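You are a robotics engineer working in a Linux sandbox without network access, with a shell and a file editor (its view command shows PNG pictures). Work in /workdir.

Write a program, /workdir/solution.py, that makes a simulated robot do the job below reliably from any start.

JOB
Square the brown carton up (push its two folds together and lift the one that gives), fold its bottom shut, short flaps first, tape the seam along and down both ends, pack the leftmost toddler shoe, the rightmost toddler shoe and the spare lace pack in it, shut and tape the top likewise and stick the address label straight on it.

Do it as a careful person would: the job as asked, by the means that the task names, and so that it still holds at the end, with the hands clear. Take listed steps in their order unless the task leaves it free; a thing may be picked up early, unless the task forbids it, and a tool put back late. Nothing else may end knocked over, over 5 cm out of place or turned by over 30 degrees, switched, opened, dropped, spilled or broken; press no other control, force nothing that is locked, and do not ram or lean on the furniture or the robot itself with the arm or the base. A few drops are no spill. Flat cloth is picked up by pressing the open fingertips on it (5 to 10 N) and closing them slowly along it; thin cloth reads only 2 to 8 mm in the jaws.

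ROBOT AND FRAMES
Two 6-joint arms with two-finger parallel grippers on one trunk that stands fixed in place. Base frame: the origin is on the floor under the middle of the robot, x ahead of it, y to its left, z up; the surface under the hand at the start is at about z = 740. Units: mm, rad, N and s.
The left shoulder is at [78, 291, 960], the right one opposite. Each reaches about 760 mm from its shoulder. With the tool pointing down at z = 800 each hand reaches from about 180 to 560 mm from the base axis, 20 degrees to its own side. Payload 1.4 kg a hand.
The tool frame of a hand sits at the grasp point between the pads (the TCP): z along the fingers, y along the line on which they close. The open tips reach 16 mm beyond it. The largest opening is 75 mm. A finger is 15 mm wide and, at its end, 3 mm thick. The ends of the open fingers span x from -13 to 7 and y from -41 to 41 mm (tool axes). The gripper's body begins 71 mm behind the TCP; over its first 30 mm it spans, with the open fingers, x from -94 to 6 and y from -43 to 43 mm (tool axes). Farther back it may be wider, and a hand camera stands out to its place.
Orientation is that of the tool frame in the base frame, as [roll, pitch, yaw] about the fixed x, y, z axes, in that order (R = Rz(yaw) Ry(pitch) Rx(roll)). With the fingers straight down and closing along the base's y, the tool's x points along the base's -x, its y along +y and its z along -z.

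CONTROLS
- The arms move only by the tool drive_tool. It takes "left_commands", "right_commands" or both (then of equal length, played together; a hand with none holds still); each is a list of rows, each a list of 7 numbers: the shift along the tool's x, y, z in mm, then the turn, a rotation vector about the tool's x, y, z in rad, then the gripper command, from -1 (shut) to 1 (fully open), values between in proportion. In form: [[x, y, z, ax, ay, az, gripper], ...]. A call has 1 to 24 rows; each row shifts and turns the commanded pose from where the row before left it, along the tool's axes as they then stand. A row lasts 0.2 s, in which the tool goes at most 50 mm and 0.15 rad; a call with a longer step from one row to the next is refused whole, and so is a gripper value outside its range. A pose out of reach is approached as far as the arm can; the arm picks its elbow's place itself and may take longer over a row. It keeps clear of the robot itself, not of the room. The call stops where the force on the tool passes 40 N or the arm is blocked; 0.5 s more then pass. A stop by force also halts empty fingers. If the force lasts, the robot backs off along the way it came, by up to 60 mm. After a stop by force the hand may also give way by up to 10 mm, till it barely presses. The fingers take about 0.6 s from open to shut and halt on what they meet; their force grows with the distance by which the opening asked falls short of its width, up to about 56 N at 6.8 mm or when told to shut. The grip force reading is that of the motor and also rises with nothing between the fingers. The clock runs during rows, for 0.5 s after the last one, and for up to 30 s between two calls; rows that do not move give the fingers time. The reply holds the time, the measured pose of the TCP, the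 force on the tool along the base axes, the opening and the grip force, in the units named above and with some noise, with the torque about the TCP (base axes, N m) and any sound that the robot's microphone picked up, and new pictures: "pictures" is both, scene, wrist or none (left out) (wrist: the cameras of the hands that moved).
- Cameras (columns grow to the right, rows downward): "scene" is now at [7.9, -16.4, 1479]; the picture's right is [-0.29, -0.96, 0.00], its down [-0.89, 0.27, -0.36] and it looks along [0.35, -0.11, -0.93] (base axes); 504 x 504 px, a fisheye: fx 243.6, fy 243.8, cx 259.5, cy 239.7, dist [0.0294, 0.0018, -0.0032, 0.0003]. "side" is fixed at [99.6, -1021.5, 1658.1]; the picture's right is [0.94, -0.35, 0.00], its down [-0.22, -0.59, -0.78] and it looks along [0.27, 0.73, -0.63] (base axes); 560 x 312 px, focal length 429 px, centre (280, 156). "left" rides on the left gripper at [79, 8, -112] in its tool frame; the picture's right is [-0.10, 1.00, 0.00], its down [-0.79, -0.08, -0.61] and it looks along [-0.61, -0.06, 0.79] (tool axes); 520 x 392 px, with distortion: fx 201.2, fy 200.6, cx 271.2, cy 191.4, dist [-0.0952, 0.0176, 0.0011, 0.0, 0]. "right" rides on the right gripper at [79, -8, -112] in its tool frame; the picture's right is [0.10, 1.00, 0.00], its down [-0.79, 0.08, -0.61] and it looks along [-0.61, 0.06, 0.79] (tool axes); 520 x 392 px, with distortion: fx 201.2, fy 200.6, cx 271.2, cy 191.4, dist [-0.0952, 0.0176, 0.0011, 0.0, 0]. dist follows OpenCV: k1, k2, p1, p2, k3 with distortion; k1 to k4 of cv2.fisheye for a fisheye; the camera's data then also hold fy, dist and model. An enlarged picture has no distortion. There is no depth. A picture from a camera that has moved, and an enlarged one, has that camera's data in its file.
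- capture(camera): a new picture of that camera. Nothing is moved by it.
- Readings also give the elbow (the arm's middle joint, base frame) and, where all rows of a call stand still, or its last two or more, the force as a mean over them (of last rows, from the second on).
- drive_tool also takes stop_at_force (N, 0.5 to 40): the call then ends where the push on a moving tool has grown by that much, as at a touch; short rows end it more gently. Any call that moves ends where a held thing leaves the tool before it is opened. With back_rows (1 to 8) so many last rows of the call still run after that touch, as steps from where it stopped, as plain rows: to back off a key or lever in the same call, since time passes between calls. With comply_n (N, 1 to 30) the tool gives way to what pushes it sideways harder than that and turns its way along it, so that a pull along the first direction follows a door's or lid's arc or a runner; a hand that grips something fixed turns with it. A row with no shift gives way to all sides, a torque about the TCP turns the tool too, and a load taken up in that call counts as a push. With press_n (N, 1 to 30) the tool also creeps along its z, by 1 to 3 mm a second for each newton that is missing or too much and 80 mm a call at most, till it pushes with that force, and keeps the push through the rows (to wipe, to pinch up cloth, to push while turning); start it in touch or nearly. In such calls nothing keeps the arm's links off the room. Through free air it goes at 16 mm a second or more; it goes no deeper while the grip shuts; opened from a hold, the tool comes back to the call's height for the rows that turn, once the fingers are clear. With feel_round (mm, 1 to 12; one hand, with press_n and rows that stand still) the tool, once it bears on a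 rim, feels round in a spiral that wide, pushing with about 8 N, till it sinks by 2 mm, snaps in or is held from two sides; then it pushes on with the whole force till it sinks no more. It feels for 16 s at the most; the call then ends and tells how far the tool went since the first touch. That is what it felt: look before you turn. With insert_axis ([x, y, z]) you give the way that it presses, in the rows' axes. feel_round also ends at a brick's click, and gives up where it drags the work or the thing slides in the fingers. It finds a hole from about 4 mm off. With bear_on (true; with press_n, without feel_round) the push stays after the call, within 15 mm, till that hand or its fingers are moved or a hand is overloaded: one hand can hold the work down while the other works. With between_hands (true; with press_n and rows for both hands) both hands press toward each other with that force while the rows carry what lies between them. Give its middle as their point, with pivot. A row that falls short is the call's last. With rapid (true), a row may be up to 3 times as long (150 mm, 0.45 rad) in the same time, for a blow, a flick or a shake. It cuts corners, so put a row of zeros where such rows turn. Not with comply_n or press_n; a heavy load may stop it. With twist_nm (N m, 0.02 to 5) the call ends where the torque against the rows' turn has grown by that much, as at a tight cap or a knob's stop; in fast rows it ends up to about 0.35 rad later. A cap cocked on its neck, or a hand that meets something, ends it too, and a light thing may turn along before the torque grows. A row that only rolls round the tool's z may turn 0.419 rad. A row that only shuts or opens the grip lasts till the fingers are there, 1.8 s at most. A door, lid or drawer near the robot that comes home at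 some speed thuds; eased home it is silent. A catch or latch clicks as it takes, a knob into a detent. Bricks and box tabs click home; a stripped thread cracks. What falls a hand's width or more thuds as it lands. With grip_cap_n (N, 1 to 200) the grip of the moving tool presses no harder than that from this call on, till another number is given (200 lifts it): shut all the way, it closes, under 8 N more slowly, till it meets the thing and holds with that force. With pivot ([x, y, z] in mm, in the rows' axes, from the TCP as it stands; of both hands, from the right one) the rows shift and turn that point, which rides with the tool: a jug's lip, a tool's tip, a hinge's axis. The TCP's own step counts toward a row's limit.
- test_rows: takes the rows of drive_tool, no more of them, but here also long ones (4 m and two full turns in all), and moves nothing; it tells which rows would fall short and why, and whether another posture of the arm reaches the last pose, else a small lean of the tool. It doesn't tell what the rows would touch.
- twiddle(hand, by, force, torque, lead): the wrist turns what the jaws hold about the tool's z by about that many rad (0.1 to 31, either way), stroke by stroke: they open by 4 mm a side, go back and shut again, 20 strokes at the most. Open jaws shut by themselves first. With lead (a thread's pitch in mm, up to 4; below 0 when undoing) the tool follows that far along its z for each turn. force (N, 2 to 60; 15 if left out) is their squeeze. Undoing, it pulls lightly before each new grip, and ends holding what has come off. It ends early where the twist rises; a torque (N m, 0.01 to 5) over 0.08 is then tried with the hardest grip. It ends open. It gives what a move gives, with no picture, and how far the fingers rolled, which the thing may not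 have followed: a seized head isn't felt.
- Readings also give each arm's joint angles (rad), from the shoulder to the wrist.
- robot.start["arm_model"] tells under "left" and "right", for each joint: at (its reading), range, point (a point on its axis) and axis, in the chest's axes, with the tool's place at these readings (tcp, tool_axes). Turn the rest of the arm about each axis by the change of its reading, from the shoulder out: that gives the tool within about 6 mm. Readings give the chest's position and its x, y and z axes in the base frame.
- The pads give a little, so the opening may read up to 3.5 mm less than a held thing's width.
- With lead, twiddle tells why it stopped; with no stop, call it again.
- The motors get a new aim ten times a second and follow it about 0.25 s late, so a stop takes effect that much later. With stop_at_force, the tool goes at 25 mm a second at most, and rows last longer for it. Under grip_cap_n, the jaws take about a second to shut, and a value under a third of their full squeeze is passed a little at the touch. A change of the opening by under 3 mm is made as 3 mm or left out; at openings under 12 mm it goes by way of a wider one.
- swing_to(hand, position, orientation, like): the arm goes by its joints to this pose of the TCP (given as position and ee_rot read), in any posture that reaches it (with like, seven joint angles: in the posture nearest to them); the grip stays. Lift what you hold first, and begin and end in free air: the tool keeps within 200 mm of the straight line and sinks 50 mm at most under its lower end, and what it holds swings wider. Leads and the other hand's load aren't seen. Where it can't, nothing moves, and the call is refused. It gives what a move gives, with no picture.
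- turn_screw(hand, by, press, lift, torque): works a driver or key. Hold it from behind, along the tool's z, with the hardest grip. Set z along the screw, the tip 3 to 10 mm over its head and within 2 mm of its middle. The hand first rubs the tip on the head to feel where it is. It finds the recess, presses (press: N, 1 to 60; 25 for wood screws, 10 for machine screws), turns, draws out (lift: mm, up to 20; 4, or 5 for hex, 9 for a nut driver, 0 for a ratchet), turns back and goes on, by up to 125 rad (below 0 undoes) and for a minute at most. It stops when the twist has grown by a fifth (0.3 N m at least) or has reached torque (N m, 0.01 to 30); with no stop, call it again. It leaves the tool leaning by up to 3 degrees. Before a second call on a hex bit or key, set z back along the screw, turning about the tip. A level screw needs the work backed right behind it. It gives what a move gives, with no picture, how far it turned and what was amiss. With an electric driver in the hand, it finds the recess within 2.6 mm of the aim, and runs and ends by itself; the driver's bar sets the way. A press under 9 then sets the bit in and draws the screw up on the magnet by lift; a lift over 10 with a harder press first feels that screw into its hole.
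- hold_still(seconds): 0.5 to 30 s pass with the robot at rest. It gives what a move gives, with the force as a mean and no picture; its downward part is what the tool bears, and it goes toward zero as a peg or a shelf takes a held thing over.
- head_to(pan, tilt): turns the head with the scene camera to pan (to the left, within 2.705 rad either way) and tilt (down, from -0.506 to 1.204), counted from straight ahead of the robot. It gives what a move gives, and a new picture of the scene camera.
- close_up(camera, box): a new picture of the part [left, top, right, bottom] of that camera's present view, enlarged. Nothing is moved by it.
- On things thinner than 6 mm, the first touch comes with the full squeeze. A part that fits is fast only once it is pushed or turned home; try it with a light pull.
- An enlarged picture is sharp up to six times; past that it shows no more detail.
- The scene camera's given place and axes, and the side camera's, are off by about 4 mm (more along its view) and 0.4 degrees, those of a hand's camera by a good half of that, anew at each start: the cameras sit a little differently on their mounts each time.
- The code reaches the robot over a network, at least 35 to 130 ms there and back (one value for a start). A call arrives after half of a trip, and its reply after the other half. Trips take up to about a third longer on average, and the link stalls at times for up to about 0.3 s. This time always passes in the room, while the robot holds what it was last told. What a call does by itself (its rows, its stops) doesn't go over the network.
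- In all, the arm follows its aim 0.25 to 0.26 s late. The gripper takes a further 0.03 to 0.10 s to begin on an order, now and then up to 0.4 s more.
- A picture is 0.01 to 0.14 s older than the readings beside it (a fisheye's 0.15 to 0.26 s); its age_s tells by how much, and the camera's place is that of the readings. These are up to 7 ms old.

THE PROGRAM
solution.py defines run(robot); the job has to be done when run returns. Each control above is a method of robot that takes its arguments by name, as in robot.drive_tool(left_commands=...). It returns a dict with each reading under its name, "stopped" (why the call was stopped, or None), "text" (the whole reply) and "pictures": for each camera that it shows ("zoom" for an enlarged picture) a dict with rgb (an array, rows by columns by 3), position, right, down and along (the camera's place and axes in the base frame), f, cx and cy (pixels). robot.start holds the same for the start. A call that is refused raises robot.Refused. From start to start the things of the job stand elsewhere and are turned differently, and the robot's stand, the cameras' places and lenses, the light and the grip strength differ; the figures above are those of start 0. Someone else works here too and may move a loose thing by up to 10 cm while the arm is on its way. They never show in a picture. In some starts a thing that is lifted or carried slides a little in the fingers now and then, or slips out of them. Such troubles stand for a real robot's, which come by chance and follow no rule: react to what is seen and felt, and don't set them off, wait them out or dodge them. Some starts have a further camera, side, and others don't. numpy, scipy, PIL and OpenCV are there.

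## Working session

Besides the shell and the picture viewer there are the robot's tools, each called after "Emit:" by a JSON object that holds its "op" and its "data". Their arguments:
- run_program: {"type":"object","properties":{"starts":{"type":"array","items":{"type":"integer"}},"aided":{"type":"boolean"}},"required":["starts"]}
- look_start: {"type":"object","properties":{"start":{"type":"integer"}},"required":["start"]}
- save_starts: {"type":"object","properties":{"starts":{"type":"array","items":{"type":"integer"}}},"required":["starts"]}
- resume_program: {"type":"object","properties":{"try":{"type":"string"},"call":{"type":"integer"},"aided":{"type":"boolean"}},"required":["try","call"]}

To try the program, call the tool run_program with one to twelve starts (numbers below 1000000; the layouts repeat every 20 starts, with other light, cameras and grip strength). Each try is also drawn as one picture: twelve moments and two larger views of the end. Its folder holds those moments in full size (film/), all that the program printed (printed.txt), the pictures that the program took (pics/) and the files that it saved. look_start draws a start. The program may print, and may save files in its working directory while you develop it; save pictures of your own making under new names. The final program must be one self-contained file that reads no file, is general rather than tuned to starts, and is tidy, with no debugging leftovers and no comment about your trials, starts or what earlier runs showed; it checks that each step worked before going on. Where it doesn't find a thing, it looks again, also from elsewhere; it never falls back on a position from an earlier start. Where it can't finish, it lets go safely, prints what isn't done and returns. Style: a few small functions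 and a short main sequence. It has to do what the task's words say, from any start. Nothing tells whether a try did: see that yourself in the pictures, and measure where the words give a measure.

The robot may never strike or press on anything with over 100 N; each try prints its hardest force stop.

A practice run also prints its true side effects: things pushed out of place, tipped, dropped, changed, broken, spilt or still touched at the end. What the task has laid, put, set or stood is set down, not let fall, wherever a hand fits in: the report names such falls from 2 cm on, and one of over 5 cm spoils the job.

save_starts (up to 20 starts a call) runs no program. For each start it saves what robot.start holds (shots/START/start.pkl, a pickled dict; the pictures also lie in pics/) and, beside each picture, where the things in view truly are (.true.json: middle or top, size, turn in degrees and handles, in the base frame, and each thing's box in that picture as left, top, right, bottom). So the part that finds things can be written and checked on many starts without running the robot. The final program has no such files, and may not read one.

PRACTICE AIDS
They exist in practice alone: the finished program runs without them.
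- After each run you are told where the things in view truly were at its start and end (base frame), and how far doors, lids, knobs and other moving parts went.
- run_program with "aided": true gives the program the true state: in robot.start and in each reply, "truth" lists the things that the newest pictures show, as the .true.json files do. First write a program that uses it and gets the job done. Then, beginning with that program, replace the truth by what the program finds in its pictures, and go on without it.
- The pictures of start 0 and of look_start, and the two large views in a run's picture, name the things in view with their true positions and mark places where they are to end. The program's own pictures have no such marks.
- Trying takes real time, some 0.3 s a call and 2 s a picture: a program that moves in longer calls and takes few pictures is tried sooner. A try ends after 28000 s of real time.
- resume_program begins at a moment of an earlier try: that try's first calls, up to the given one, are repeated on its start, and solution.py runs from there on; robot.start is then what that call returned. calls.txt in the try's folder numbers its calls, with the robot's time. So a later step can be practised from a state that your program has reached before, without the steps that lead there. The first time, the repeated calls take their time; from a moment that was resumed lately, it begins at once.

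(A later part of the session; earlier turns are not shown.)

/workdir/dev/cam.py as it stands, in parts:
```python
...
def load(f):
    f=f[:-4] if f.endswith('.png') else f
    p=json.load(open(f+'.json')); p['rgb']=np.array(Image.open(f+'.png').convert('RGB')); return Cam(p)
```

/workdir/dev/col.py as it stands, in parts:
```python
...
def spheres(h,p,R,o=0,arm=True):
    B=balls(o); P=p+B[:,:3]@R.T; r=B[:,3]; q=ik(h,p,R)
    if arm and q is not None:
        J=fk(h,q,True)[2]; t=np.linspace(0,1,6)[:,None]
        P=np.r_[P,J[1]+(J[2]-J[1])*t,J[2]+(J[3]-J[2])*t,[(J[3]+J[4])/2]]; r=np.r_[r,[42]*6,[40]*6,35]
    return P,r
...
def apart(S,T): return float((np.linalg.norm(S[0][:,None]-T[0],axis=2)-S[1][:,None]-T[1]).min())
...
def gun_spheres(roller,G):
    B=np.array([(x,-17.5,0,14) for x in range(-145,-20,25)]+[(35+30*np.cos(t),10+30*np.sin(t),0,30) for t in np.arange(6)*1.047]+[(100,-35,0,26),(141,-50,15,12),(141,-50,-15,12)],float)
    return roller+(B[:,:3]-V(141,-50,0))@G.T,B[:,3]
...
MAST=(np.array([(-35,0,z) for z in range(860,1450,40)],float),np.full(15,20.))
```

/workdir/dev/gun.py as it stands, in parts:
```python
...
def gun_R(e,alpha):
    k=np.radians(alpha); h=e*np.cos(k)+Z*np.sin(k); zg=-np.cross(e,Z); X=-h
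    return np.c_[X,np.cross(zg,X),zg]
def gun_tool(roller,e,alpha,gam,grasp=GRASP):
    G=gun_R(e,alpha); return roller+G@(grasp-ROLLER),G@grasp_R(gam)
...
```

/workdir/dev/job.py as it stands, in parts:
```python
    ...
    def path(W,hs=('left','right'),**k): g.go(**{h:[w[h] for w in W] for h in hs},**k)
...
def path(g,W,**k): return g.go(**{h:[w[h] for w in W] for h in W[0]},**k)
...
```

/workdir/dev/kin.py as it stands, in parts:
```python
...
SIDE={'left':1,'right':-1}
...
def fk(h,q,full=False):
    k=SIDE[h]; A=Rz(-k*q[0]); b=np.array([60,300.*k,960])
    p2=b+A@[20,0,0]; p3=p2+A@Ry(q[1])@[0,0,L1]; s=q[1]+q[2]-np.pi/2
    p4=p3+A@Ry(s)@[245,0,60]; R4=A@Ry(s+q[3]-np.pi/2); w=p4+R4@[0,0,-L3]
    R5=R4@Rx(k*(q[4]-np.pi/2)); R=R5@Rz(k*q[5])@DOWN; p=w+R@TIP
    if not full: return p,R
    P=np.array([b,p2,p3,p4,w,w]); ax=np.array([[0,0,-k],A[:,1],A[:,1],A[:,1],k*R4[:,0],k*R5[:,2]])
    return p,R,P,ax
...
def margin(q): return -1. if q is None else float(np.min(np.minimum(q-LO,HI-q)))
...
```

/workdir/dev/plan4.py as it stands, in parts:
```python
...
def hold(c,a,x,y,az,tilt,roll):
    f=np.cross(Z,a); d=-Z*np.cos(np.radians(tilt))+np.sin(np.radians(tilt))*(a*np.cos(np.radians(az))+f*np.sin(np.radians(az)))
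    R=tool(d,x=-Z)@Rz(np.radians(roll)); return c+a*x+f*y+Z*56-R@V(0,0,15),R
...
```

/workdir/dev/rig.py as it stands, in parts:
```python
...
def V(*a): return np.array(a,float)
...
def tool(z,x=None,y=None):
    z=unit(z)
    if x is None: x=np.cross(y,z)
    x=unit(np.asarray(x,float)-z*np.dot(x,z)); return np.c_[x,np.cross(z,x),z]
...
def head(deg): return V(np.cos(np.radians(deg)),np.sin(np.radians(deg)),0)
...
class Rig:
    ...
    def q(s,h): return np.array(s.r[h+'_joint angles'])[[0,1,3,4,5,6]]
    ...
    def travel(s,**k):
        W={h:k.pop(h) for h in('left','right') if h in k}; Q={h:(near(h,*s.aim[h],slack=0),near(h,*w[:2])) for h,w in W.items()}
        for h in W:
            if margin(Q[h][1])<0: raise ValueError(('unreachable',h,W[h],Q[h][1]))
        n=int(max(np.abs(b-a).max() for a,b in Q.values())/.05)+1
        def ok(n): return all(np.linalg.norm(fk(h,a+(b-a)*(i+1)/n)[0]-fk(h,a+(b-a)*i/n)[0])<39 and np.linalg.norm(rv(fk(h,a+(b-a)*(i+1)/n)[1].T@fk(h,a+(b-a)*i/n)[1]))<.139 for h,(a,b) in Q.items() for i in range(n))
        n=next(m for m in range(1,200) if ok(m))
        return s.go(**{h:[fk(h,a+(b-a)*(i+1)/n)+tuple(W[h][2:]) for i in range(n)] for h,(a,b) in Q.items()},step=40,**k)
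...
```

Emit:
{"op": "run_program", "data": {"starts": [3]}}

```text
start 3: the program ran to its end; ended at 28 s after 220 calls; force stops 0; side effects: none; picture: runs/047_start3/film.png
truly, at the start (base frame, mm): brown carton middle [405.0, -44.0, 742.0], turned -102.0 degrees; toddler shoe middle [570.0, 231.0, 771.0], turned -128.0 degrees; brown carton inside top [362.0, -34.0, 828.0], turned -102.0 degrees; toddler shoe middle [501.0, 129.0, 771.0], turned -113.0 degrees; spare lace pack middle [434.0, 261.0, 754.0], turned -31.0 degrees; address label middle [673.0, 30.0, 815.0], turned -102.0 degrees; brown carton front bottom flap middle [313.0, -24.0, 742.0], turned to 0.0 degrees (shut 90.0, open 0.0); brown carton left bottom flap middle [325.0, 10.0, 749.0], turned to 0.0 degrees (shut 90.0, open 0.0); brown carton back bottom flap middle [278.0, -190.0, 752.0], turned to 0.0 degrees (shut 90.0, open 0.0); brown carton right bottom flap middle [274.0, -225.0, 745.0], turned to -0.0 degrees (shut 90.0, open 0.0); brown carton left wall middle [413.0, -9.0, 749.0], turned to 2.0 degrees (shut 90.0, open 0.0); brown carton back wall middle [370.0, -210.0, 752.0], turned to 178.0 degrees (shut 90.0, open 0.0); brown carton right wall middle [362.0, -244.0, 745.0], turned to 2.0 degrees (shut 90.0, open 0.0); brown carton left top flap middle [500.0, -28.0, 749.0], turned to 0.0 degrees (shut 90.0, open 0.0); brown carton front top flap middle [497.0, -63.0, 742.0], turned to 0.0 degrees (shut 90.0, open 0.0); brown carton back top flap middle [461.0, -229.0, 752.0], turned to 0.0 degrees (shut 90.0, open 0.0)
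truly, at the end (base frame, mm): brown carton middle [405.0, -44.0, 742.0], turned -102.0 degrees; toddler shoe middle [570.0, 231.0, 771.0], turned -128.0 degrees; brown carton inside top [362.0, -34.0, 828.0], turned -102.0 degrees; toddler shoe middle [501.0, 129.0, 771.0], turned -113.0 degrees; spare lace pack middle [434.0, 261.0, 754.0], turned -31.0 degrees; address label middle [673.0, 30.0, 815.0], turned -102.0 degrees; brown carton front bottom flap middle [313.0, -24.0, 742.0], turned to 0.0 degrees (shut 90.0, open 0.0); brown carton left bottom flap middle [325.0, 10.0, 749.0], turned to 0.0 degrees (shut 90.0, open 0.0); brown carton back bottom flap middle [278.0, -190.0, 752.0], turned to 0.0 degrees (shut 90.0, open 0.0); brown carton right bottom flap middle [274.0, -225.0, 745.0], turned to -0.0 degrees (shut 90.0, open 0.0); brown carton left wall middle [413.0, -9.0, 749.0], turned to 2.0 degrees (shut 90.0, open 0.0); brown carton back wall middle [370.0, -210.0, 752.0], turned to 178.0 degrees (shut 90.0, open 0.0); brown carton right wall middle [362.0, -244.0, 745.0], turned to 2.0 degrees (shut 90.0, open 0.0); brown carton left top flap middle [500.0, -28.0, 749.0], turned to 0.0 degrees (shut 90.0, open 0.0); brown carton front top flap middle [497.0, -63.0, 742.0], turned to 0.0 degrees (shut 90.0, open 0.0); brown carton back top flap middle [461.0, -229.0, 752.0], turned to 0.0 degrees (shut 90.0, open 0.0)
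truly, parts that move: brown carton front bottom flap turns from 90 (shut) to 0 (open) degrees: 0 at the start, 0 to 0 on the way, 0 at the end; brown carton left bottom flap turns from 90 (shut) to 0 (open) degrees: 0 at the start, 0 to 0 on the way, 0 at the end; brown carton back bottom flap turns from 90 (shut) to 0 (open) degrees: 0 at the start, 0 to 0 on the way, 0 at the end; brown carton right bottom flap turns from 90 (shut) to 0 (open) degrees: -0 at the start, -0 to -0 on the way, -0 at the end; brown carton left wall turns from 90 (shut) to 0 (open) degrees: 2 at the start, 2 to 2 on the way, 2 at the end; brown carton back wall turns from 90 (shut) to 0 (open) degrees: 178 at the start, 178 to 178 on the way, 178 at the end; brown carton right wall turns from 90 (shut) to 0 (open) degrees: 2 at the start, 2 to 2 on the way, 2 at the end; brown carton left top flap turns from 90 (shut) to 0 (open) degrees: 0 at the start, 0 to 0 on the way, 0 at the end
every row is in reach ['stopped', 'text', 'every row is in reach', 'pictures']
every row is in reach ['stopped', 'text', 'every row is in reach', 'pictures']
right hand would fall short: row 21, 22, 23 (row 21: the arm would meet the robot's body; short by 9.0 mm and 0.0 rad; no clear posture reaches the last pose from here) ['stopped', 'text', 'right hand would fall short', 'pictures']
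```

```bash
cd /workdir; cat > dev/fitcol.py <<'E'
from col import *
import pickle,re,collections
out=pickle.load(open('/workdir/runs/047_start3/probe.pkl','rb'))
D=[]; cnt=collections.Counter()
for Q,t in out:
    m=[(int(x[1]),x[0],x[2]) for x in re.findall(r'(left|right) hand would fall short:.*?\(row (\d+): ([^;]*);',t)]
    if not m: D.append(('ok',Q['left'],Q['right'],len(Q['left']))); cnt['ok']+=1; continue
    k,h,why=min(m); cnt[h,why,k>6]+=1
    D.append((why,Q['left'],Q['right'],k-1))
def links(h,q):
    p,R,P,ax=fk(h,q,True); return p,R,P,ax
if __name__=='__main__':
    print(cnt)
    for why,L,R,k in D:
        if 'other arm' in why and k>6:
            S={h:spheres(h,*fk(h,q[k])) for h,q in(('left',L),('right',R))}
            d=np.linalg.norm(S['left'][0][:,None]-S['right'][0],axis=2)-S['left'][1][:,None]-S['right'][1]; i,j=np.unravel_index(d.argmin(),d.shape)
            print(round(d.min()),i,j,end=' | ')
    print()
    for why,L,R,k in D:
        if 'body' in why and k>6:
            S=spheres('right',*fk('right',R[k])); d=np.linalg.norm(S[0][:,None]-MAST[0],axis=2)-S[1][:,None]-20; i,j=np.unravel_index(d.argmin(),d.shape); print(round(d.min()),i,S[0][i].round(),end=' | ')
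E
cd dev; python fitcol.py
```

```text
Counter({'ok': 132, ('right', "the arm would meet the robot's body", True): 46, ('right', 'the arm would meet the other arm', True): 41, ('left', 'the arm would meet the other arm', False): 1})
26 32 0 | 9 59 44 | 29 47 0 | 39 58 21 | 54 58 44 | 26 58 44 | 67 58 44 | 8 60 21 | 17 43 2 | -7 53 32 | 12 61 5 | -9 54 45 | 27 59 44 | -1 59 14 | 5 59 20 | 29 47 0 | 0 54 44 | 3 52 44 | 4 54 44 | 37 56 44 | 0 63 1 | 13 46 0 | 58 59 14 | 1 54 44 | 13 60 44 | -8 60 20 | 17 58 44 | 7 54 44 | 4 60 21 | 3 59 21 | 11 54 44 | 20 55 44 | 13 58 44 | 34 56 44 | 27 59 32 | 5 60 33 | 19 56 14 | 35 55 44 | 14 60 44 | 9 53 44 | 37 56 44 | 
-6 45 [ -28.  -10. 1164.] | -5 47 [  16.  -13. 1097.] | 29 47 [  19.  -67. 1154.] | 6 63 [  23.    9. 1037.] | 25 45 [   3.  -29. 1157.] | 2 47 [  21.   19. 1046.] | 4 47 [  13.  -37. 1166.] | -2 47 [  18.   10. 1155.] | -5 47 [  14.  -19. 1133.] | -14 46 [  -1.  -16. 1105.] | -10 47 [  12.    9. 1211.] | 16 44 [ -17.  -34. 1044.] | -10 47 [   8.  -22. 1138.] | 6 47 [  15.  -39. 1064.] | -3 62 [  22.    4. 1219.] | 4 62 [  27.   15. 1066.] | -5 47 [  11.   26. 1174.] | -6 47 [  13.  -19. 1049.] | 0 47 [  17.  -22. 1034.] | 25 45 [  11.  -17. 1153.] | -9 47 [  10.   17. 1110.] | -2 47 [  17.  -20. 1185.] | 2 47 [  13.  -36. 1096.] | 0 62 [  25.   -2. 1058.] | 31 45 [  19.   -3. 1117.] | 7 61 [  30.  -17. 1143.] | -13 60 [  11.    5. 1146.] | -5 47 [   8.  -28. 1124.] | 2 62 [  23.   18. 1166.] | -9 47 [   3.  -28. 1112.] | 26 45 [  17.   -4. 1014.] | -21 47 [ -12.  -29. 1022.] | 8 45 [  -2.   -5. 1105.] | 15 45 [   2.   -4. 1118.] | 34 47 [  11.  -79. 1151.] | -12 47 [   9.   -7. 1151.] | 27 47 [  11.  -71. 1103.] | -2 47 [   7.  -36. 1140.] | -8 47 [  14.   -4. 1131.] | 40 45 [  27.  -16. 1045.] | 23 45 [  11.  -15. 1067.]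 | 3 62 [  24.   -6. 1121.] | 0 47 [  -4.  -49. 1095.] | -18 47 [  -1.  -21. 1097.] | -8 47 [  10.  -20. 1090.] | -6 47 [  12.  -20. 1065.] | 
```

```bash
cd /workdir
cat > dev/plan5.py <<'E'
from plan4 import *
import itertools
NEED=np.full(64,30.); NEED[55:60]=(40,45,65,65,55)
def far(c,a,gam,par):
    L=hold(c,a,*par); m=margin(ik('left',*L))*200
    if m<0: return -99
    SL=spheres('left',*L); SL=(SL[0],SL[1]+NEED); w=[m]
    for x,z,al in((-100,66,45),(-135,60,40),(-137,5,40),(-137,5,64)):
        P=c+a*x+Z*z; R=gun_tool(P,-a,al,gam); SR=spheres('right',*R,22); SG=gun_spheres(P,gun_R(-a,al))
        w+=[apart(SL,SR),(apart(SL,SG)+30)*1.5,apart(SR,MAST)-35,margin(ik('right',*R))*200]
    return min(w)
def first(c,a,gam): return min(margin(ik('right',*gun_tool(c+a*x+Z*z,-a,al,gam))) for x,z,al in((165,5,85),(140,64,85)))*200
if __name__=='__main__':
  for gam in(30,10):
    for psi in(-55,-45,-35,-25):
        print('gam',gam,'psi',psi); a=head(psi)
        for cx in(460,420,380,340):
            row=[]
            for cy in(-60,-100,-140,-180,-220,-260,-300):
                c=V(cx,cy,876); b=max(far(c,a,gam,(x,64,az,t,-30)) for x in(-95,-60) for az in(-75,-55,-35) for t in(45,60))
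                row.append('%4d/%-4d'%(b,first(c,a,gam)))
            print(cx,*row)
E
cd dev; time python plan5.py
```

```text
gam 30 psi -55
460  -76/171   -57/166   -46/157   -34/146   -18/130    -2/108    15/76  
420  -65/179   -48/173   -31/165   -18/153    -2/137    13/117    24/91  
380  -53/182   -35/175   -16/166    -2/153    11/137    25/117    38/91  
340  -43/180   -21/172   -14/161   -14/148   -15/130   -10/108     9/82  
gam 30 psi -45
460  -28/145   -10/137     6/125    23/106    38/79     51/-200   53/-200
420  -16/162     2/153    20/141    28/124    35/102    54/72     68/22  
380   -9/170    -8/160   -10/147   -11/130     0/108    23/80     54/43  
340  -37/172   -40/162   -48/147   -50/129   -32/105     0/76     32/40  
gam 30 psi -35
460   22/54     40/-200   44/-200   56/-200   70/-200   70/-200   70/-200
420    0/132     3/120     5/102    22/78     48/40     72/-200   70/-200
380  -31/148   -34/136   -31/118    -7/95     23/65     41/24     69/-200
340  -67/157   -68/143   -62/124   -25/100   -13/69     13/31    -27/-16 
gam 30 psi -25
460   28/-200   37/-200   56/-200   72/-200   72/-200   72/-200   40/-200
420  -11/60      1/-200   27/-200   40/-200   62/-200   72/-200   58/-200
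380  -50/114   -28/98     -8/74      7/42     36/-11    67/-200  -72/-200
340  -78/132   -49/114   -47/91    -19/60     15/20    -41/-31  -148/-200
gam 10 psi -55
460  -65/197   -40/176   -15/156     4/137    16/118    27/102    39/86  
420  -46/198   -22/175    -1/152    17/131    28/111    39/93     48/77  
380  -29/177    -6/173    13/147    18/124    24/102    43/83     50/67  
340  -16/152   -19/154   -16/141   -21/115   -11/91     13/71     45/55  
gam 10 psi -45
460    0/162    23/143    37/125    48/108    51/91     55/76     42/63  
420   12/163    30/142    32/122    42/103    55/85     53/69     40/55  
380   -9/163    -5/141    -7/118     7/97     33/78     52/61     43/47  
340  -41/165   -42/139   -45/114   -21/90      3/70     17/52     45/39  
gam 10 psi -35
460   46/131    51/114    62/97     62/82     46/67     36/54     35/42  
420   14/131    20/113    37/95     52/78     44/62     36/49     21/38  
380  -24/132   -16/112     7/92     14/74     34/57     41/43     35/33  
340  -64/134   -48/111   -24/89    -21/69      5/51     38/37      7/29  
gam 10 psi -25
460   58/102    68/87     52/72     39/58     34/46     15/-200   -4/-200
420   22/103    28/87     39/71     38/56     35/43     -8/33    -50/-200
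380   -9/104   -10/86      5/69     30/53     39/39     21/30   -224/-200
340  -37/106   -45/86    -24/67     11/50     33/36    -49/12   -248/-200
real	0m4.822s
user	0m4.960s
sys	0m0.056s
```

```bash
cd /workdir
cat > solution.py <<'E'
import sys; sys.path.insert(0,'/workdir/dev')
from job import *
import pickle
def run(robot):
    g=Rig(robot); rs=np.random.RandomState(1); out=[]
    for i in range(90):
        W={}
        for h,k in SIDE.items():
            while True:
                if i%6==0: p=V(rs.uniform(270,450),k*rs.uniform(130,200)-60,rs.uniform(870,1030)); R=tool(-Z+V(rs.uniform(0,.7),-k*rs.uniform(0,.6),0),x=head(180+rs.uniform(-40,40))); q=ik(h,p,R)
                else: q=ik(h,*g.aim[h])+rs.randn(6)*rs.choice([.01,.03,.08]); p,R=fk(h,q)
                if margin(q)>.1 and 860<p[2]<1050 and 110<k*(p[1]+60)<230 and 250<p[0]<470: break
            W[h]=(p,R)
        q0={h:g.q(h) for h in SIDE}; g.travel(**W,hold=i%2*2)
        out.append({h:(q0[h],ik(h,*g.aim[h]),g.q(h),g.r[h+'_ft_force']) for h in SIDE})
    pickle.dump(out,open('fric.pkl','wb'))
E
python tools/dry.py 44 0
```

```text
(no output)
```

Emit:
{"op": "run_program", "data": {"starts": [3,17], "aided": true}}

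```text
start 3: the program ran to its end; ended at 116 s after 90 calls; force stops 0; side effects: none; picture: runs/048_start3/film.png
truly, at the start (base frame, mm): brown carton middle [405.0, -44.0, 742.0], turned -102.0 degrees; toddler shoe middle [570.0, 231.0, 771.0], turned -128.0 degrees; brown carton inside top [362.0, -34.0, 828.0], turned -102.0 degrees; toddler shoe middle [501.0, 129.0, 771.0], turned -113.0 degrees; spare lace pack middle [434.0, 261.0, 754.0], turned -31.0 degrees; address label middle [673.0, 30.0, 815.0], turned -102.0 degrees; brown carton front bottom flap middle [313.0, -24.0, 742.0], turned to 0.0 degrees (shut 90.0, open 0.0); brown carton left bottom flap middle [325.0, 10.0, 749.0], turned to 0.0 degrees (shut 90.0, open 0.0); brown carton back bottom flap middle [278.0, -190.0, 752.0], turned to 0.0 degrees (shut 90.0, open 0.0); brown carton right bottom flap middle [274.0, -225.0, 745.0], turned to -0.0 degrees (shut 90.0, open 0.0); brown carton left wall middle [413.0, -9.0, 749.0], turned to 2.0 degrees (shut 90.0, open 0.0); brown carton back wall middle [370.0, -210.0, 752.0], turned to 178.0 degrees (shut 90.0, open 0.0); brown carton right wall middle [362.0, -244.0, 745.0], turned to 2.0 degrees (shut 90.0, open 0.0); brown carton left top flap middle [500.0, -28.0, 749.0], turned to 0.0 degrees (shut 90.0, open 0.0); brown carton front top flap middle [497.0, -63.0, 742.0], turned to 0.0 degrees (shut 90.0, open 0.0); brown carton back top flap middle [461.0, -229.0, 752.0], turned to 0.0 degrees (shut 90.0, open 0.0)
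truly, at the end (base frame, mm): brown carton middle [405.0, -44.0, 742.0], turned -102.0 degrees; toddler shoe middle [570.0, 231.0, 771.0], turned -128.0 degrees; brown carton inside top [362.0, -34.0, 828.0], turned -102.0 degrees; toddler shoe middle [501.0, 129.0, 771.0], turned -113.0 degrees; spare lace pack middle [434.0, 261.0, 754.0], turned -31.0 degrees; address label middle [673.0, 30.0, 815.0], turned -102.0 degrees; brown carton back top flap middle [461.0, -229.0, 752.0], turned to 0.0 degrees (shut 90.0, open 0.0); brown carton right top flap middle [450.0, -263.0, 745.0], turned to -0.0 degrees (shut 90.0, open 0.0); brown carton back wall middle [370.0, -210.0, 752.0], turned to 178.0 degrees (shut 90.0, open 0.0); brown carton right wall middle [362.0, -244.0, 745.0], turned to 2.0 degrees (shut 90.0, open 0.0); brown carton left bottom flap middle [325.0, 10.0, 749.0], turned to 0.0 degrees (shut 90.0, open 0.0); brown carton right bottom flap middle [274.0, -225.0, 745.0], turned to -0.0 degrees (shut 90.0, open 0.0); brown carton back bottom flap middle [278.0, -190.0, 752.0], turned to 0.0 degrees (shut 90.0, open 0.0); brown carton front bottom flap middle [313.0, -24.0, 742.0], turned to 0.0 degrees (shut 90.0, open 0.0); carton leaflet middle [658.0, -373.0, 873.0], turned -107.0 degrees; brown carton left wall middle [413.0, -9.0, 749.0], turned to 2.0 degrees (shut 90.0, open 0.0)
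truly, parts that move: brown carton front bottom flap turns from 90 (shut) to 0 (open) degrees: 0 at the start, 0 to 0 on the way, 0 at the end; brown carton left bottom flap turns from 90 (shut) to 0 (open) degrees: 0 at the start, 0 to 0 on the way, 0 at the end; brown carton back bottom flap turns from 90 (shut) to 0 (open) degrees: 0 at the start, 0 to 0 on the way, 0 at the end; brown carton right bottom flap turns from 90 (shut) to 0 (open) degrees: -0 at the start, -0 to -0 on the way, -0 at the end; brown carton left wall turns from 90 (shut) to 0 (open) degrees: 2 at the start, 2 to 2 on the way, 2 at the end; brown carton back wall turns from 90 (shut) to 0 (open) degrees: 178 at the start, 178 to 178 on the way, 178 at the end; brown carton right wall turns from 90 (shut) to 0 (open) degrees: 2 at the start, 2 to 2 on the way, 2 at the end; brown carton left top flap turns from 90 (shut) to 0 (open) degrees: 0 at the start, 0 to 0 on the way, 0 at the end

start 17: the program ran to its end; ended at 114 s after 90 calls; force stops 0; side effects: none; picture: runs/048_start17/film.png
truly, at the start (base frame, mm): toddler shoe middle [548.0, 229.0, 771.0], turned -100.0 degrees; brown carton inside top [427.0, -40.0, 828.0], turned -103.0 degrees; toddler shoe middle [527.0, 142.0, 771.0], turned -106.0 degrees; spare lace pack middle [382.0, 179.0, 754.0], turned -106.0 degrees; address label middle [692.0, 143.0, 815.0], turned -103.0 degrees; brown carton back bottom flap middle [340.0, -194.0, 752.0], turned to 0.0 degrees (shut 90.0, open 0.0); brown carton front bottom flap middle [379.0, -28.0, 742.0], turned to 0.0 degrees (shut 90.0, open 0.0); brown carton right bottom flap middle [335.0, -229.0, 745.0], turned to -0.0 degrees (shut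 90.0, open 0.0); brown carton left bottom flap middle [391.0, 5.0, 749.0], turned to 0.0 degrees (shut 90.0, open 0.0); brown carton back wall middle [431.0, -216.0, 752.0], turned to 178.0 degrees (shut 90.0, open 0.0); brown carton right wall middle [423.0, -250.0, 745.0], turned to 2.0 degrees (shut 90.0, open 0.0); brown carton left wall middle [479.0, -16.0, 749.0], turned to 2.0 degrees (shut 90.0, open 0.0); brown carton back top flap middle [522.0, -237.0, 752.0], turned to 0.0 degrees (shut 90.0, open 0.0); brown carton front top flap middle [562.0, -72.0, 742.0], turned to 0.0 degrees (shut 90.0, open 0.0); brown carton left top flap middle [566.0, -37.0, 749.0], turned to 0.0 degrees (shut 90.0, open 0.0)
truly, at the end (base frame, mm): toddler shoe middle [548.0, 229.0, 771.0], turned -100.0 degrees; brown carton inside top [427.0, -40.0, 828.0], turned -103.0 degrees; toddler shoe middle [527.0, 142.0, 771.0], turned -106.0 degrees; spare lace pack middle [382.0, 179.0, 754.0], turned -106.0 degrees; address label middle [692.0, 143.0, 815.0], turned -103.0 degrees; brown carton right wall middle [423.0, -250.0, 745.0], turned to 2.0 degrees (shut 90.0, open 0.0); brown carton back wall middle [431.0, -216.0, 752.0], turned to 178.0 degrees (shut 90.0, open 0.0); brown carton right bottom flap middle [335.0, -229.0, 745.0], turned to -0.0 degrees (shut 90.0, open 0.0); brown carton back bottom flap middle [340.0, -194.0, 752.0], turned to 0.0 degrees (shut 90.0, open 0.0); brown carton right top flap middle [510.0, -271.0, 745.0], turned to -0.0 degrees (shut 90.0, open 0.0); brown carton back top flap middle [522.0, -237.0, 752.0], turned to 0.0 degrees (shut 90.0, open 0.0); brown carton left bottom flap middle [391.0, 5.0, 749.0], turned to 0.0 degrees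 (shut 90.0, open 0.0); brown carton front bottom flap middle [379.0, -28.0, 742.0], turned to 0.0 degrees (shut 90.0, open 0.0); red tape gun middle [535.0, -530.0, 769.0], turned 77.0 degrees; brown carton front top flap middle [562.0, -72.0, 742.0], turned to 0.0 degrees (shut 90.0, open 0.0); brown carton left wall middle [479.0, -16.0, 749.0], turned to 2.0 degrees (shut 90.0, open 0.0)
truly, parts that move: brown carton back bottom flap turns from 90 (shut) to 0 (open) degrees: 0 at the start, 0 to 0 on the way, 0 at the end; brown carton front bottom flap turns from 90 (shut) to 0 (open) degrees: 0 at the start, 0 to 0 on the way, 0 at the end; brown carton right bottom flap turns from 90 (shut) to 0 (open) degrees: -0 at the start, -0 to -0 on the way, -0 at the end; brown carton left bottom flap turns from 90 (shut) to 0 (open) degrees: 0 at the start, 0 to 0 on the way, 0 at the end; brown carton back wall turns from 90 (shut) to 0 (open) degrees: 178 at the start, 178 to 178 on the way, 178 at the end; brown carton right wall turns from 90 (shut) to 0 (open) degrees: 2 at the start, 2 to 2 on the way, 2 at the end; brown carton left wall turns from 90 (shut) to 0 (open) degrees: 2 at the start, 2 to 2 on the way, 2 at the end; brown carton back top flap turns from 90 (shut) to 0 (open) degrees: 0 at the start, 0 to 0 on the way, 0 at the end
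```

```bash
cd /workdir; python - <<'E'
import pickle,numpy as np,sys
sys.path.insert(0,'dev')
from rig import *
from PIL import Image,ImageDraw
W=Image.new('RGB',(1320,600),'white'); d=ImageDraw.Draw(W)
for si,s in enumerate((3,17)):
    D=pickle.load(open(f'runs/048_start{s}/fric.pkl','rb'))
    for hi,h in enumerate(SIDE):
        q0,qc,q=[np.array([x[h][i] for x in D]) for i in range(3)]; mv=qc-q0; e=qc-q
        o=''
        for j in range(6):
            big=np.abs(mv[:,j])>.035; A=np.c_[np.sign(mv[big,j]),np.ones(big.sum())]; k=np.linalg.lstsq(A,e[big,j],rcond=None)[0]
            o+=' | f%5.1f b%5.1f s%4.1f'%(k[0]*1e3,k[1]*1e3,(e[big,j]-A@k).std()*1e3)
            for m,x,n in zip(mv[:,j],e[:,j],range(999)):
                X=j*220+110+np.clip(m,-.1,.1)*1000; Y=si*300+150-x*4000; d.ellipse([X-2,Y-2,X+2,Y+2],fill=('red','blue')[hi] if n%2 else None,outline=('red','blue')[hi])
            d.line([j*220+110,0,j*220+110,600],fill='gray'); d.line([0,si*300+150,1320,si*300+150],fill='gray')
        print(s,h[0],o)
W.save('v/a.png')
E
```

```text
3 l  | f  5.0 b  0.8 s 2.9 | f 11.0 b -0.7 s 4.0 | f  8.7 b -1.3 s 5.9 | f  7.3 b  1.1 s 4.6 | f  7.1 b  1.4 s 3.1 | f  6.7 b  0.8 s 3.3
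3 r  | f  6.8 b -0.1 s 3.8 | f 11.3 b -1.7 s 4.4 | f 11.3 b  0.0 s 7.1 | f  7.8 b -0.4 s 5.1 | f  9.2 b -0.4 s 2.9 | f  8.2 b -1.4 s 5.1
17 l  | f  4.7 b  0.4 s 4.0 | f 12.1 b  2.2 s 5.5 | f  8.6 b -5.3 s 5.7 | f  7.8 b -2.1 s 4.7 | f  7.0 b  0.9 s 3.6 | f  5.4 b  0.8 s 3.5
17 r  | f  5.1 b  1.5 s 4.0 | f 10.7 b -2.3 s 5.5 | f 12.1 b -2.2 s 7.1 | f  8.6 b  0.8 s 6.0 | f  7.5 b  0.3 s 3.2 | f  5.4 b  1.8 s 4.0
```

View /workdir/v/a.png

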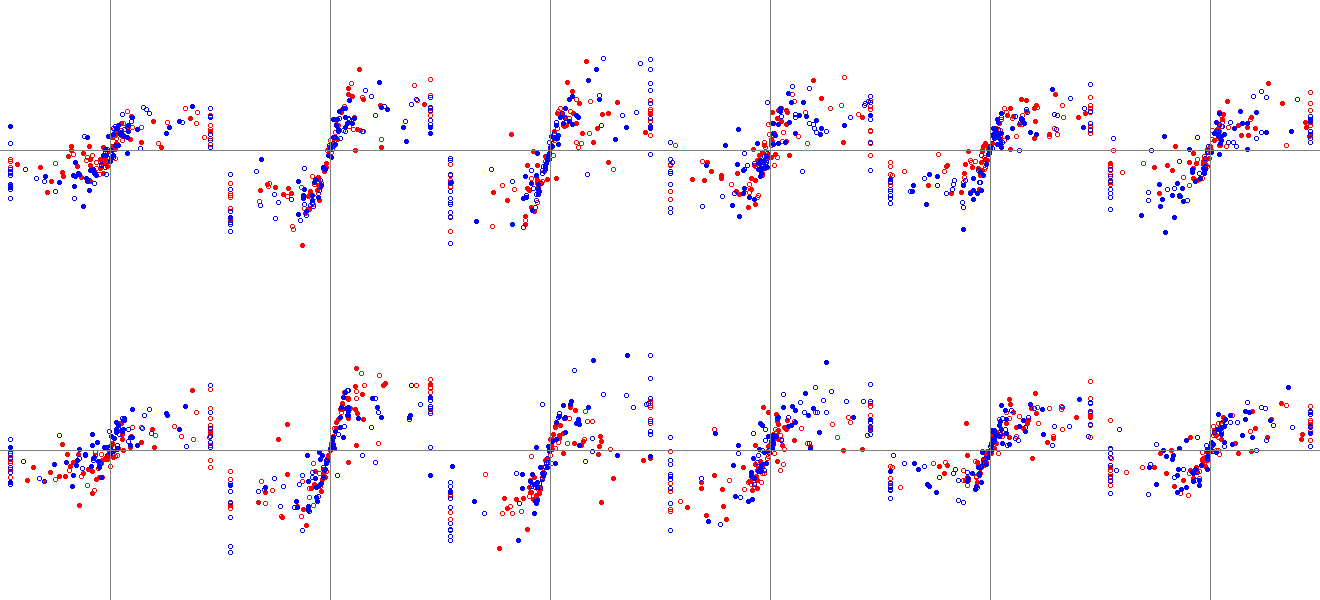

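```bash
cd /workdir; mkdir -p sol
cat > sol/a_base.py <<'E'
"""Set up, tape, pack, shut and label a carton with two arms. Units: mm, N, degrees (joints in rad)."""
from collections import namedtuple
from dataclasses import dataclass, field, replace

import cv2
import numpy as np
from scipy.optimize import least_squares, minimize
from scipy.spatial.transform import Rotation

TABLE = 740.0
X, Y, Z = np.eye(3)
NIL = np.zeros(3)


class Trouble(Exception):
    """A step did not work."""


# ---------------------------------------------------------------- geometry

def vec(*values):
    return np.array(values, float)


def unit(v):
    return v / np.linalg.norm(v)


def sin(deg):
    return np.sin(np.radians(deg))


def cos(deg):
    return np.cos(np.radians(deg))


def heading(deg):
    return vec(cos(deg), sin(deg), 0)


def bearing(v):
    return np.degrees(np.arctan2(v[1], v[0]))


def wrap(deg, period=360):
    return (deg + period / 2) % period - period / 2


def spin(axis, deg):
    """Matrix of a turn about a unit axis."""
    k = np.array([[0, -axis[2], axis[1]], [axis[2], 0, -axis[0]], [-axis[1], axis[0], 0]])
    return np.eye(3) + sin(deg) * k + (1 - cos(deg)) * k @ k


def turn_between(one, other):
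    return Rotation.from_matrix(one.T @ other).as_rotvec()


def tool(fingers, camera):
    """Tool axes from the way that the fingers point and the side that the camera is on."""
    z = unit(fingers)
    x = unit(camera - z * (camera @ z))
    return np.c_[x, np.cross(z, x), z]


def slant(toward, deg):
    """Straight down, swung by deg toward a level direction."""
    return toward * sin(deg) - Z * cos(deg)


# ---------------------------------------------------------------- arms

SIDE = {"left": 1, "right": -1}
SHOULDER = {"left": vec(60, 300, 960), "right": vec(60, -300, 960)}
UPPER_ARM, FOREARM, FOREARM_BEND, WRIST = 264.0, np.hypot(245, 60), np.arctan2(60, 245), 74.0
WRIST_TO_TCP = vec(44, 0, 166.3)
HANGING = np.diag([-1.0, 1.0, -1.0])
LOW = vec(-2.58, -1.53, 0.40, -1.53, 0.04, -2.05)
HIGH = vec(3.01, 2.05, 3.05, 1.53, 3.10, 2.05)
STIFFNESS = vec(80, 80, 80, 10, 10, 10)               # N m / rad
FRICTION = vec(5, 10, 9, 7, 7, 6) / 1000              # how far a moving joint trails its command
TIP = vec(-3, 0, 13)                                  # middle of the shut fingertips, tool axes

# The tool's point `at` is to be at `point` and push with `push` there; jaw is the opening (None: as it is).
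Goal = namedtuple("Goal", "point turn jaw push at", defaults=(None, NIL, TIP))


def forward(hand, q):
    """TCP, tool axes, and a point and the direction of each joint's axis."""
    k, d = SIDE[hand], np.degrees(q)
    swivel = spin(Z, -k * d[0])
    shoulder = SHOULDER[hand] + swivel @ (20 * X)
    elbow = shoulder + swivel @ spin(Y, d[1]) @ (UPPER_ARM * Z)
    knuckle = elbow + swivel @ spin(Y, d[1] + d[2] - 90) @ vec(245, 0, 60)
    pitched = swivel @ spin(Y, d[1] + d[2] + d[3] - 180)
    wrist = knuckle - pitched @ (WRIST * Z)
    yawed = pitched @ spin(X, k * (d[4] - 90))
    turn = yawed @ spin(Z, k * d[5]) @ HANGING
    points = np.array([SHOULDER[hand], shoulder, elbow, knuckle, wrist, wrist])
    axes = np.array([-k * Z, swivel[:, 1], swivel[:, 1], swivel[:, 1], k * pitched[:, 0], k * yawed[:, 2]])
    return wrist + turn @ WRIST_TO_TCP, turn, points, axes


def inverse(hand, tcp, turn):
    """Joint angles for a pose, whatever their ranges; too far out, the elbow comes out straight."""
    k, wrist = SIDE[hand], tcp - turn @ WRIST_TO_TCP - SHOULDER[hand]
    swivel = bearing(wrist)
    m = spin(Z, -swivel) @ turn @ HANGING
    pitch = np.arctan2(m[0, 2], m[2, 2])
    out, up = np.hypot(*wrist[:2]) - 20 + WRIST * np.sin(pitch), wrist[2] + WRIST * np.cos(pitch)
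    span = np.clip(np.hypot(out, up), 20, UPPER_ARM + FOREARM - 1e-3)
    lift = np.arctan2(out, up) - np.arccos((UPPER_ARM**2 + span**2 - FOREARM**2) / (2 * UPPER_ARM * span))
    elbow = np.pi + FOREARM_BEND - np.arccos((UPPER_ARM**2 + FOREARM**2 - span**2) / (2 * UPPER_ARM * FOREARM))
    return vec(-k * np.radians(swivel), lift, elbow, wrap(pitch - lift - elbow + np.pi, 2 * np.pi),
               np.pi / 2 - k * np.arcsin(np.clip(m[1, 2], -1, 1)), k * np.arctan2(m[1, 0], m[1, 1]))


def slack(hand, goal):
    """How far the joints stay from their limits at the goal (rad); below 0 it is out of reach."""
    q = inverse(hand, goal.point - goal.turn @ goal.at, goal.turn)
    return min((q - LOW).min(), (HIGH - q).min())


def posture(hand, goal, spare=0.07):
    """Joint angles for a goal; near a limit the tool leans about its point as little as needed."""
    q = inverse(hand, goal.point - goal.turn @ goal.at, goal.turn)
    if slack(hand, goal) >= spare:
        return q

    def miss(q):
        tcp, turn = forward(hand, q)[:2]
        return np.r_[tcp + turn @ goal.at - goal.point, 15 * turn_between(goal.turn, turn)]
    low, high = LOW + spare, HIGH - spare
    fit = least_squares(miss, np.clip(q, low + 0.05, high - 0.05), bounds=(low, high), xtol=1e-5)
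    if np.linalg.norm(fit.fun[:3]) > 8:
        raise Trouble(f"the {hand} hand can't reach {goal.point.round()}")
    return fit.x


def jacobian(hand, q, at):
    """Metres that the tool's point `at` moves for each rad of each joint."""
    tcp, turn, points, axes = forward(hand, q)
    return np.cross(axes, tcp + turn @ at - points).T / 1000


class Arm:
    """What one soft arm has been told, and what it takes to make it land or push where it should."""

    def __init__(self, hand, reading):
        self.hand = hand
        self.read(reading)
        self.goal = Goal(self.place(), self.turn)
        self.jaw = self.opening
        self.load = (NIL, 0.0)        # where a held thing's weight acts (tool axes), and how much
        self.restart()

    def read(self, reply):
        self.tcp = vec(*reply[self.hand + "_position"])
        self.turn = Rotation.from_euler("xyz", reply[self.hand + "_ee_rot"]).as_matrix()
        self.opening = reply[self.hand + "_grip_width"]

    def restart(self):
        self.wish = self.told = inverse(self.hand, self.tcp, self.turn)
        self.rub, self.trim = np.zeros(6), NIL

    def place(self, at=TIP):
        return self.tcp + self.turn @ at

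    def miss(self):
        return self.goal.point - self.place(self.goal.at)

    def aim(self, goal):
        """Joint command for a goal: its posture, plus what the push, the load and the friction take."""
        q = posture(self.hand, goal)
        torque = jacobian(self.hand, q, goal.at).T @ (goal.push + self.trim)
        torque += jacobian(self.hand, q, self.load[0]).T @ (Z * self.load[1])
        wish = q + torque / STIFFNESS
        self.rub = np.clip(self.rub + (wish - self.wish) / 0.006, -1, 1)
        self.goal, self.wish, self.jaw = goal, wish, self.jaw if goal.jaw is None else goal.jaw
        return np.clip(wish + self.rub * FRICTION, LOW + 0.01, HIGH - 0.01)

    def rows_to(self, q, count):
        poses = [forward(self.hand, self.told + (q - self.told) * i / count)[:2] for i in range(count + 1)]
        return [[*(r0.T @ (p1 - p0)), *turn_between(r0, r1), self.jaw / 37.5 - 1]
                for (p0, r0), (p1, r1) in zip(poses, poses[1:])]

    def learn(self, most, gain=0.75):
        """Add to the trim the force that would make up for the last miss."""
        j = jacobian(self.hand, inverse(self.hand, self.tcp, self.turn), self.goal.at)
        trim = self.trim + gain * np.linalg.solve(j / STIFFNESS @ j.T, self.miss() / 1000)
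        self.trim = trim * min(1, most / (np.linalg.norm(trim) + 1e-9))


class Arms:
    def __init__(self, robot):
        self.robot = robot
        self.left, self.right = Arm("left", robot.start), Arm("right", robot.start)
        self.heard = ""

    def __getitem__(self, hand):
        return getattr(self, hand)

    def call(self, name, **arguments):
        try:
            reply = getattr(self.robot, name)(**arguments)
        except self.robot.Refused as refusal:
            raise Trouble(f"{name} was refused: {refusal}")
        if "left_position" in reply:
            self.left.read(reply)
            self.right.read(reply)
        return reply

    def drive(self, rows):
        self.heard = ""
        for first in range(0, len(next(iter(rows.values()))), 24):
            commands = {f"{hand}_commands": np.array(r[first:first + 24]).tolist() for hand, r in rows.items()}
            reply = self.call("drive_tool", pictures="none", **commands)
            self.heard += reply["text"]
            if reply["stopped"] or "out of reach" in reply["text"]:
                for hand in rows:
                    self[hand].restart()
                raise Trouble(reply["stopped"] or "an arm fell short")

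    def move(self, *steps, speed=30, wait=0, trim=0):
        """Go through steps, each {hand: Goal}, at speed mm a row. With trim, what was missed at the end
        is made up for in the following moves, by so many newtons at most."""
        hands = [hand for hand in SIDE if any(hand in step for step in steps)]
        rows = {hand: [] for hand in hands}
        for hand in hands if not trim else ():
            self[hand].trim = NIL
        for step in steps:
            aims = {h: self[h].aim(step[h]) if h in step else self[h].told for h in hands}
            count = 1
            while True:
                part = np.array([self[h].rows_to(aims[h], count) for h in hands])
                over = max(np.linalg.norm(part[..., :3], axis=2).max() / speed,
                           np.linalg.norm(part[..., 3:6], axis=2).max() / min(0.145, 0.03 + speed / 250))
                if over <= 1:
                    break
                count = max(count + 1, int(count * over))
            for hand, more in zip(hands, part):
                rows[hand] += more.tolist()
                self[hand].told = aims[hand]
        for hand in hands:
            rows[hand] += [[0] * 6 + rows[hand][-1][6:]] * wait
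        self.drive(rows)
        for hand in hands if trim else ():
            self[hand].learn(trim)

    def settle(self, step, speed=20, within=2.5):
        """Go to a step in free air and correct the landing."""
        for hand in step:
            self[hand].trim = NIL
        for _ in range(3):
            self.move(step, speed=speed, trim=4)
            if all(np.linalg.norm(self[hand].miss()) < within for hand in step):
                break

    def shift(self, speed=20, **by):
        """Shift hands from their last goals, and stop pushing."""
        self.move({h: self[h].goal._replace(point=self[h].goal.point + d, push=NIL) for h, d in by.items()},
                  speed=speed)

    def grip(self, hand, jaw):
        """Open or shut the jaws where the hand is, and tell the opening."""
        self[hand].jaw = jaw
        self.drive({hand: [[0] * 6 + [jaw / 37.5 - 1]] * 3})
        return self[hand].opening
E
python - <<'E'
import sys; sys.path.insert(0,'/workdir/dev')
import kin,numpy as np
exec(open('/workdir/sol/a_base.py').read())
rs=np.random.RandomState(0); e=0
for i in range(200):
    q=LOW+(HIGH-LOW)*rs.rand(6); q[1]=rs.uniform(0,1.2); q[2]=rs.uniform(.9,2.2);q[3]=rs.uniform(0,1.4)
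    for h in SIDE:
        p,R=forward(h,q)[:2]; p2,R2=kin.fk(h,q); e=max(e,np.abs(p-p2).max(),np.abs(R-R2).max())
        qq=inverse(h,p,R)
        if np.abs(qq-q).max()>1e-6: print(h,q.round(2),qq.round(2))
print(e)
import timeit; print(timeit.timeit(lambda:forward('left',q),number=1000))
E
```

```text
4.547473508864641e-13
0.06270486500034167
```

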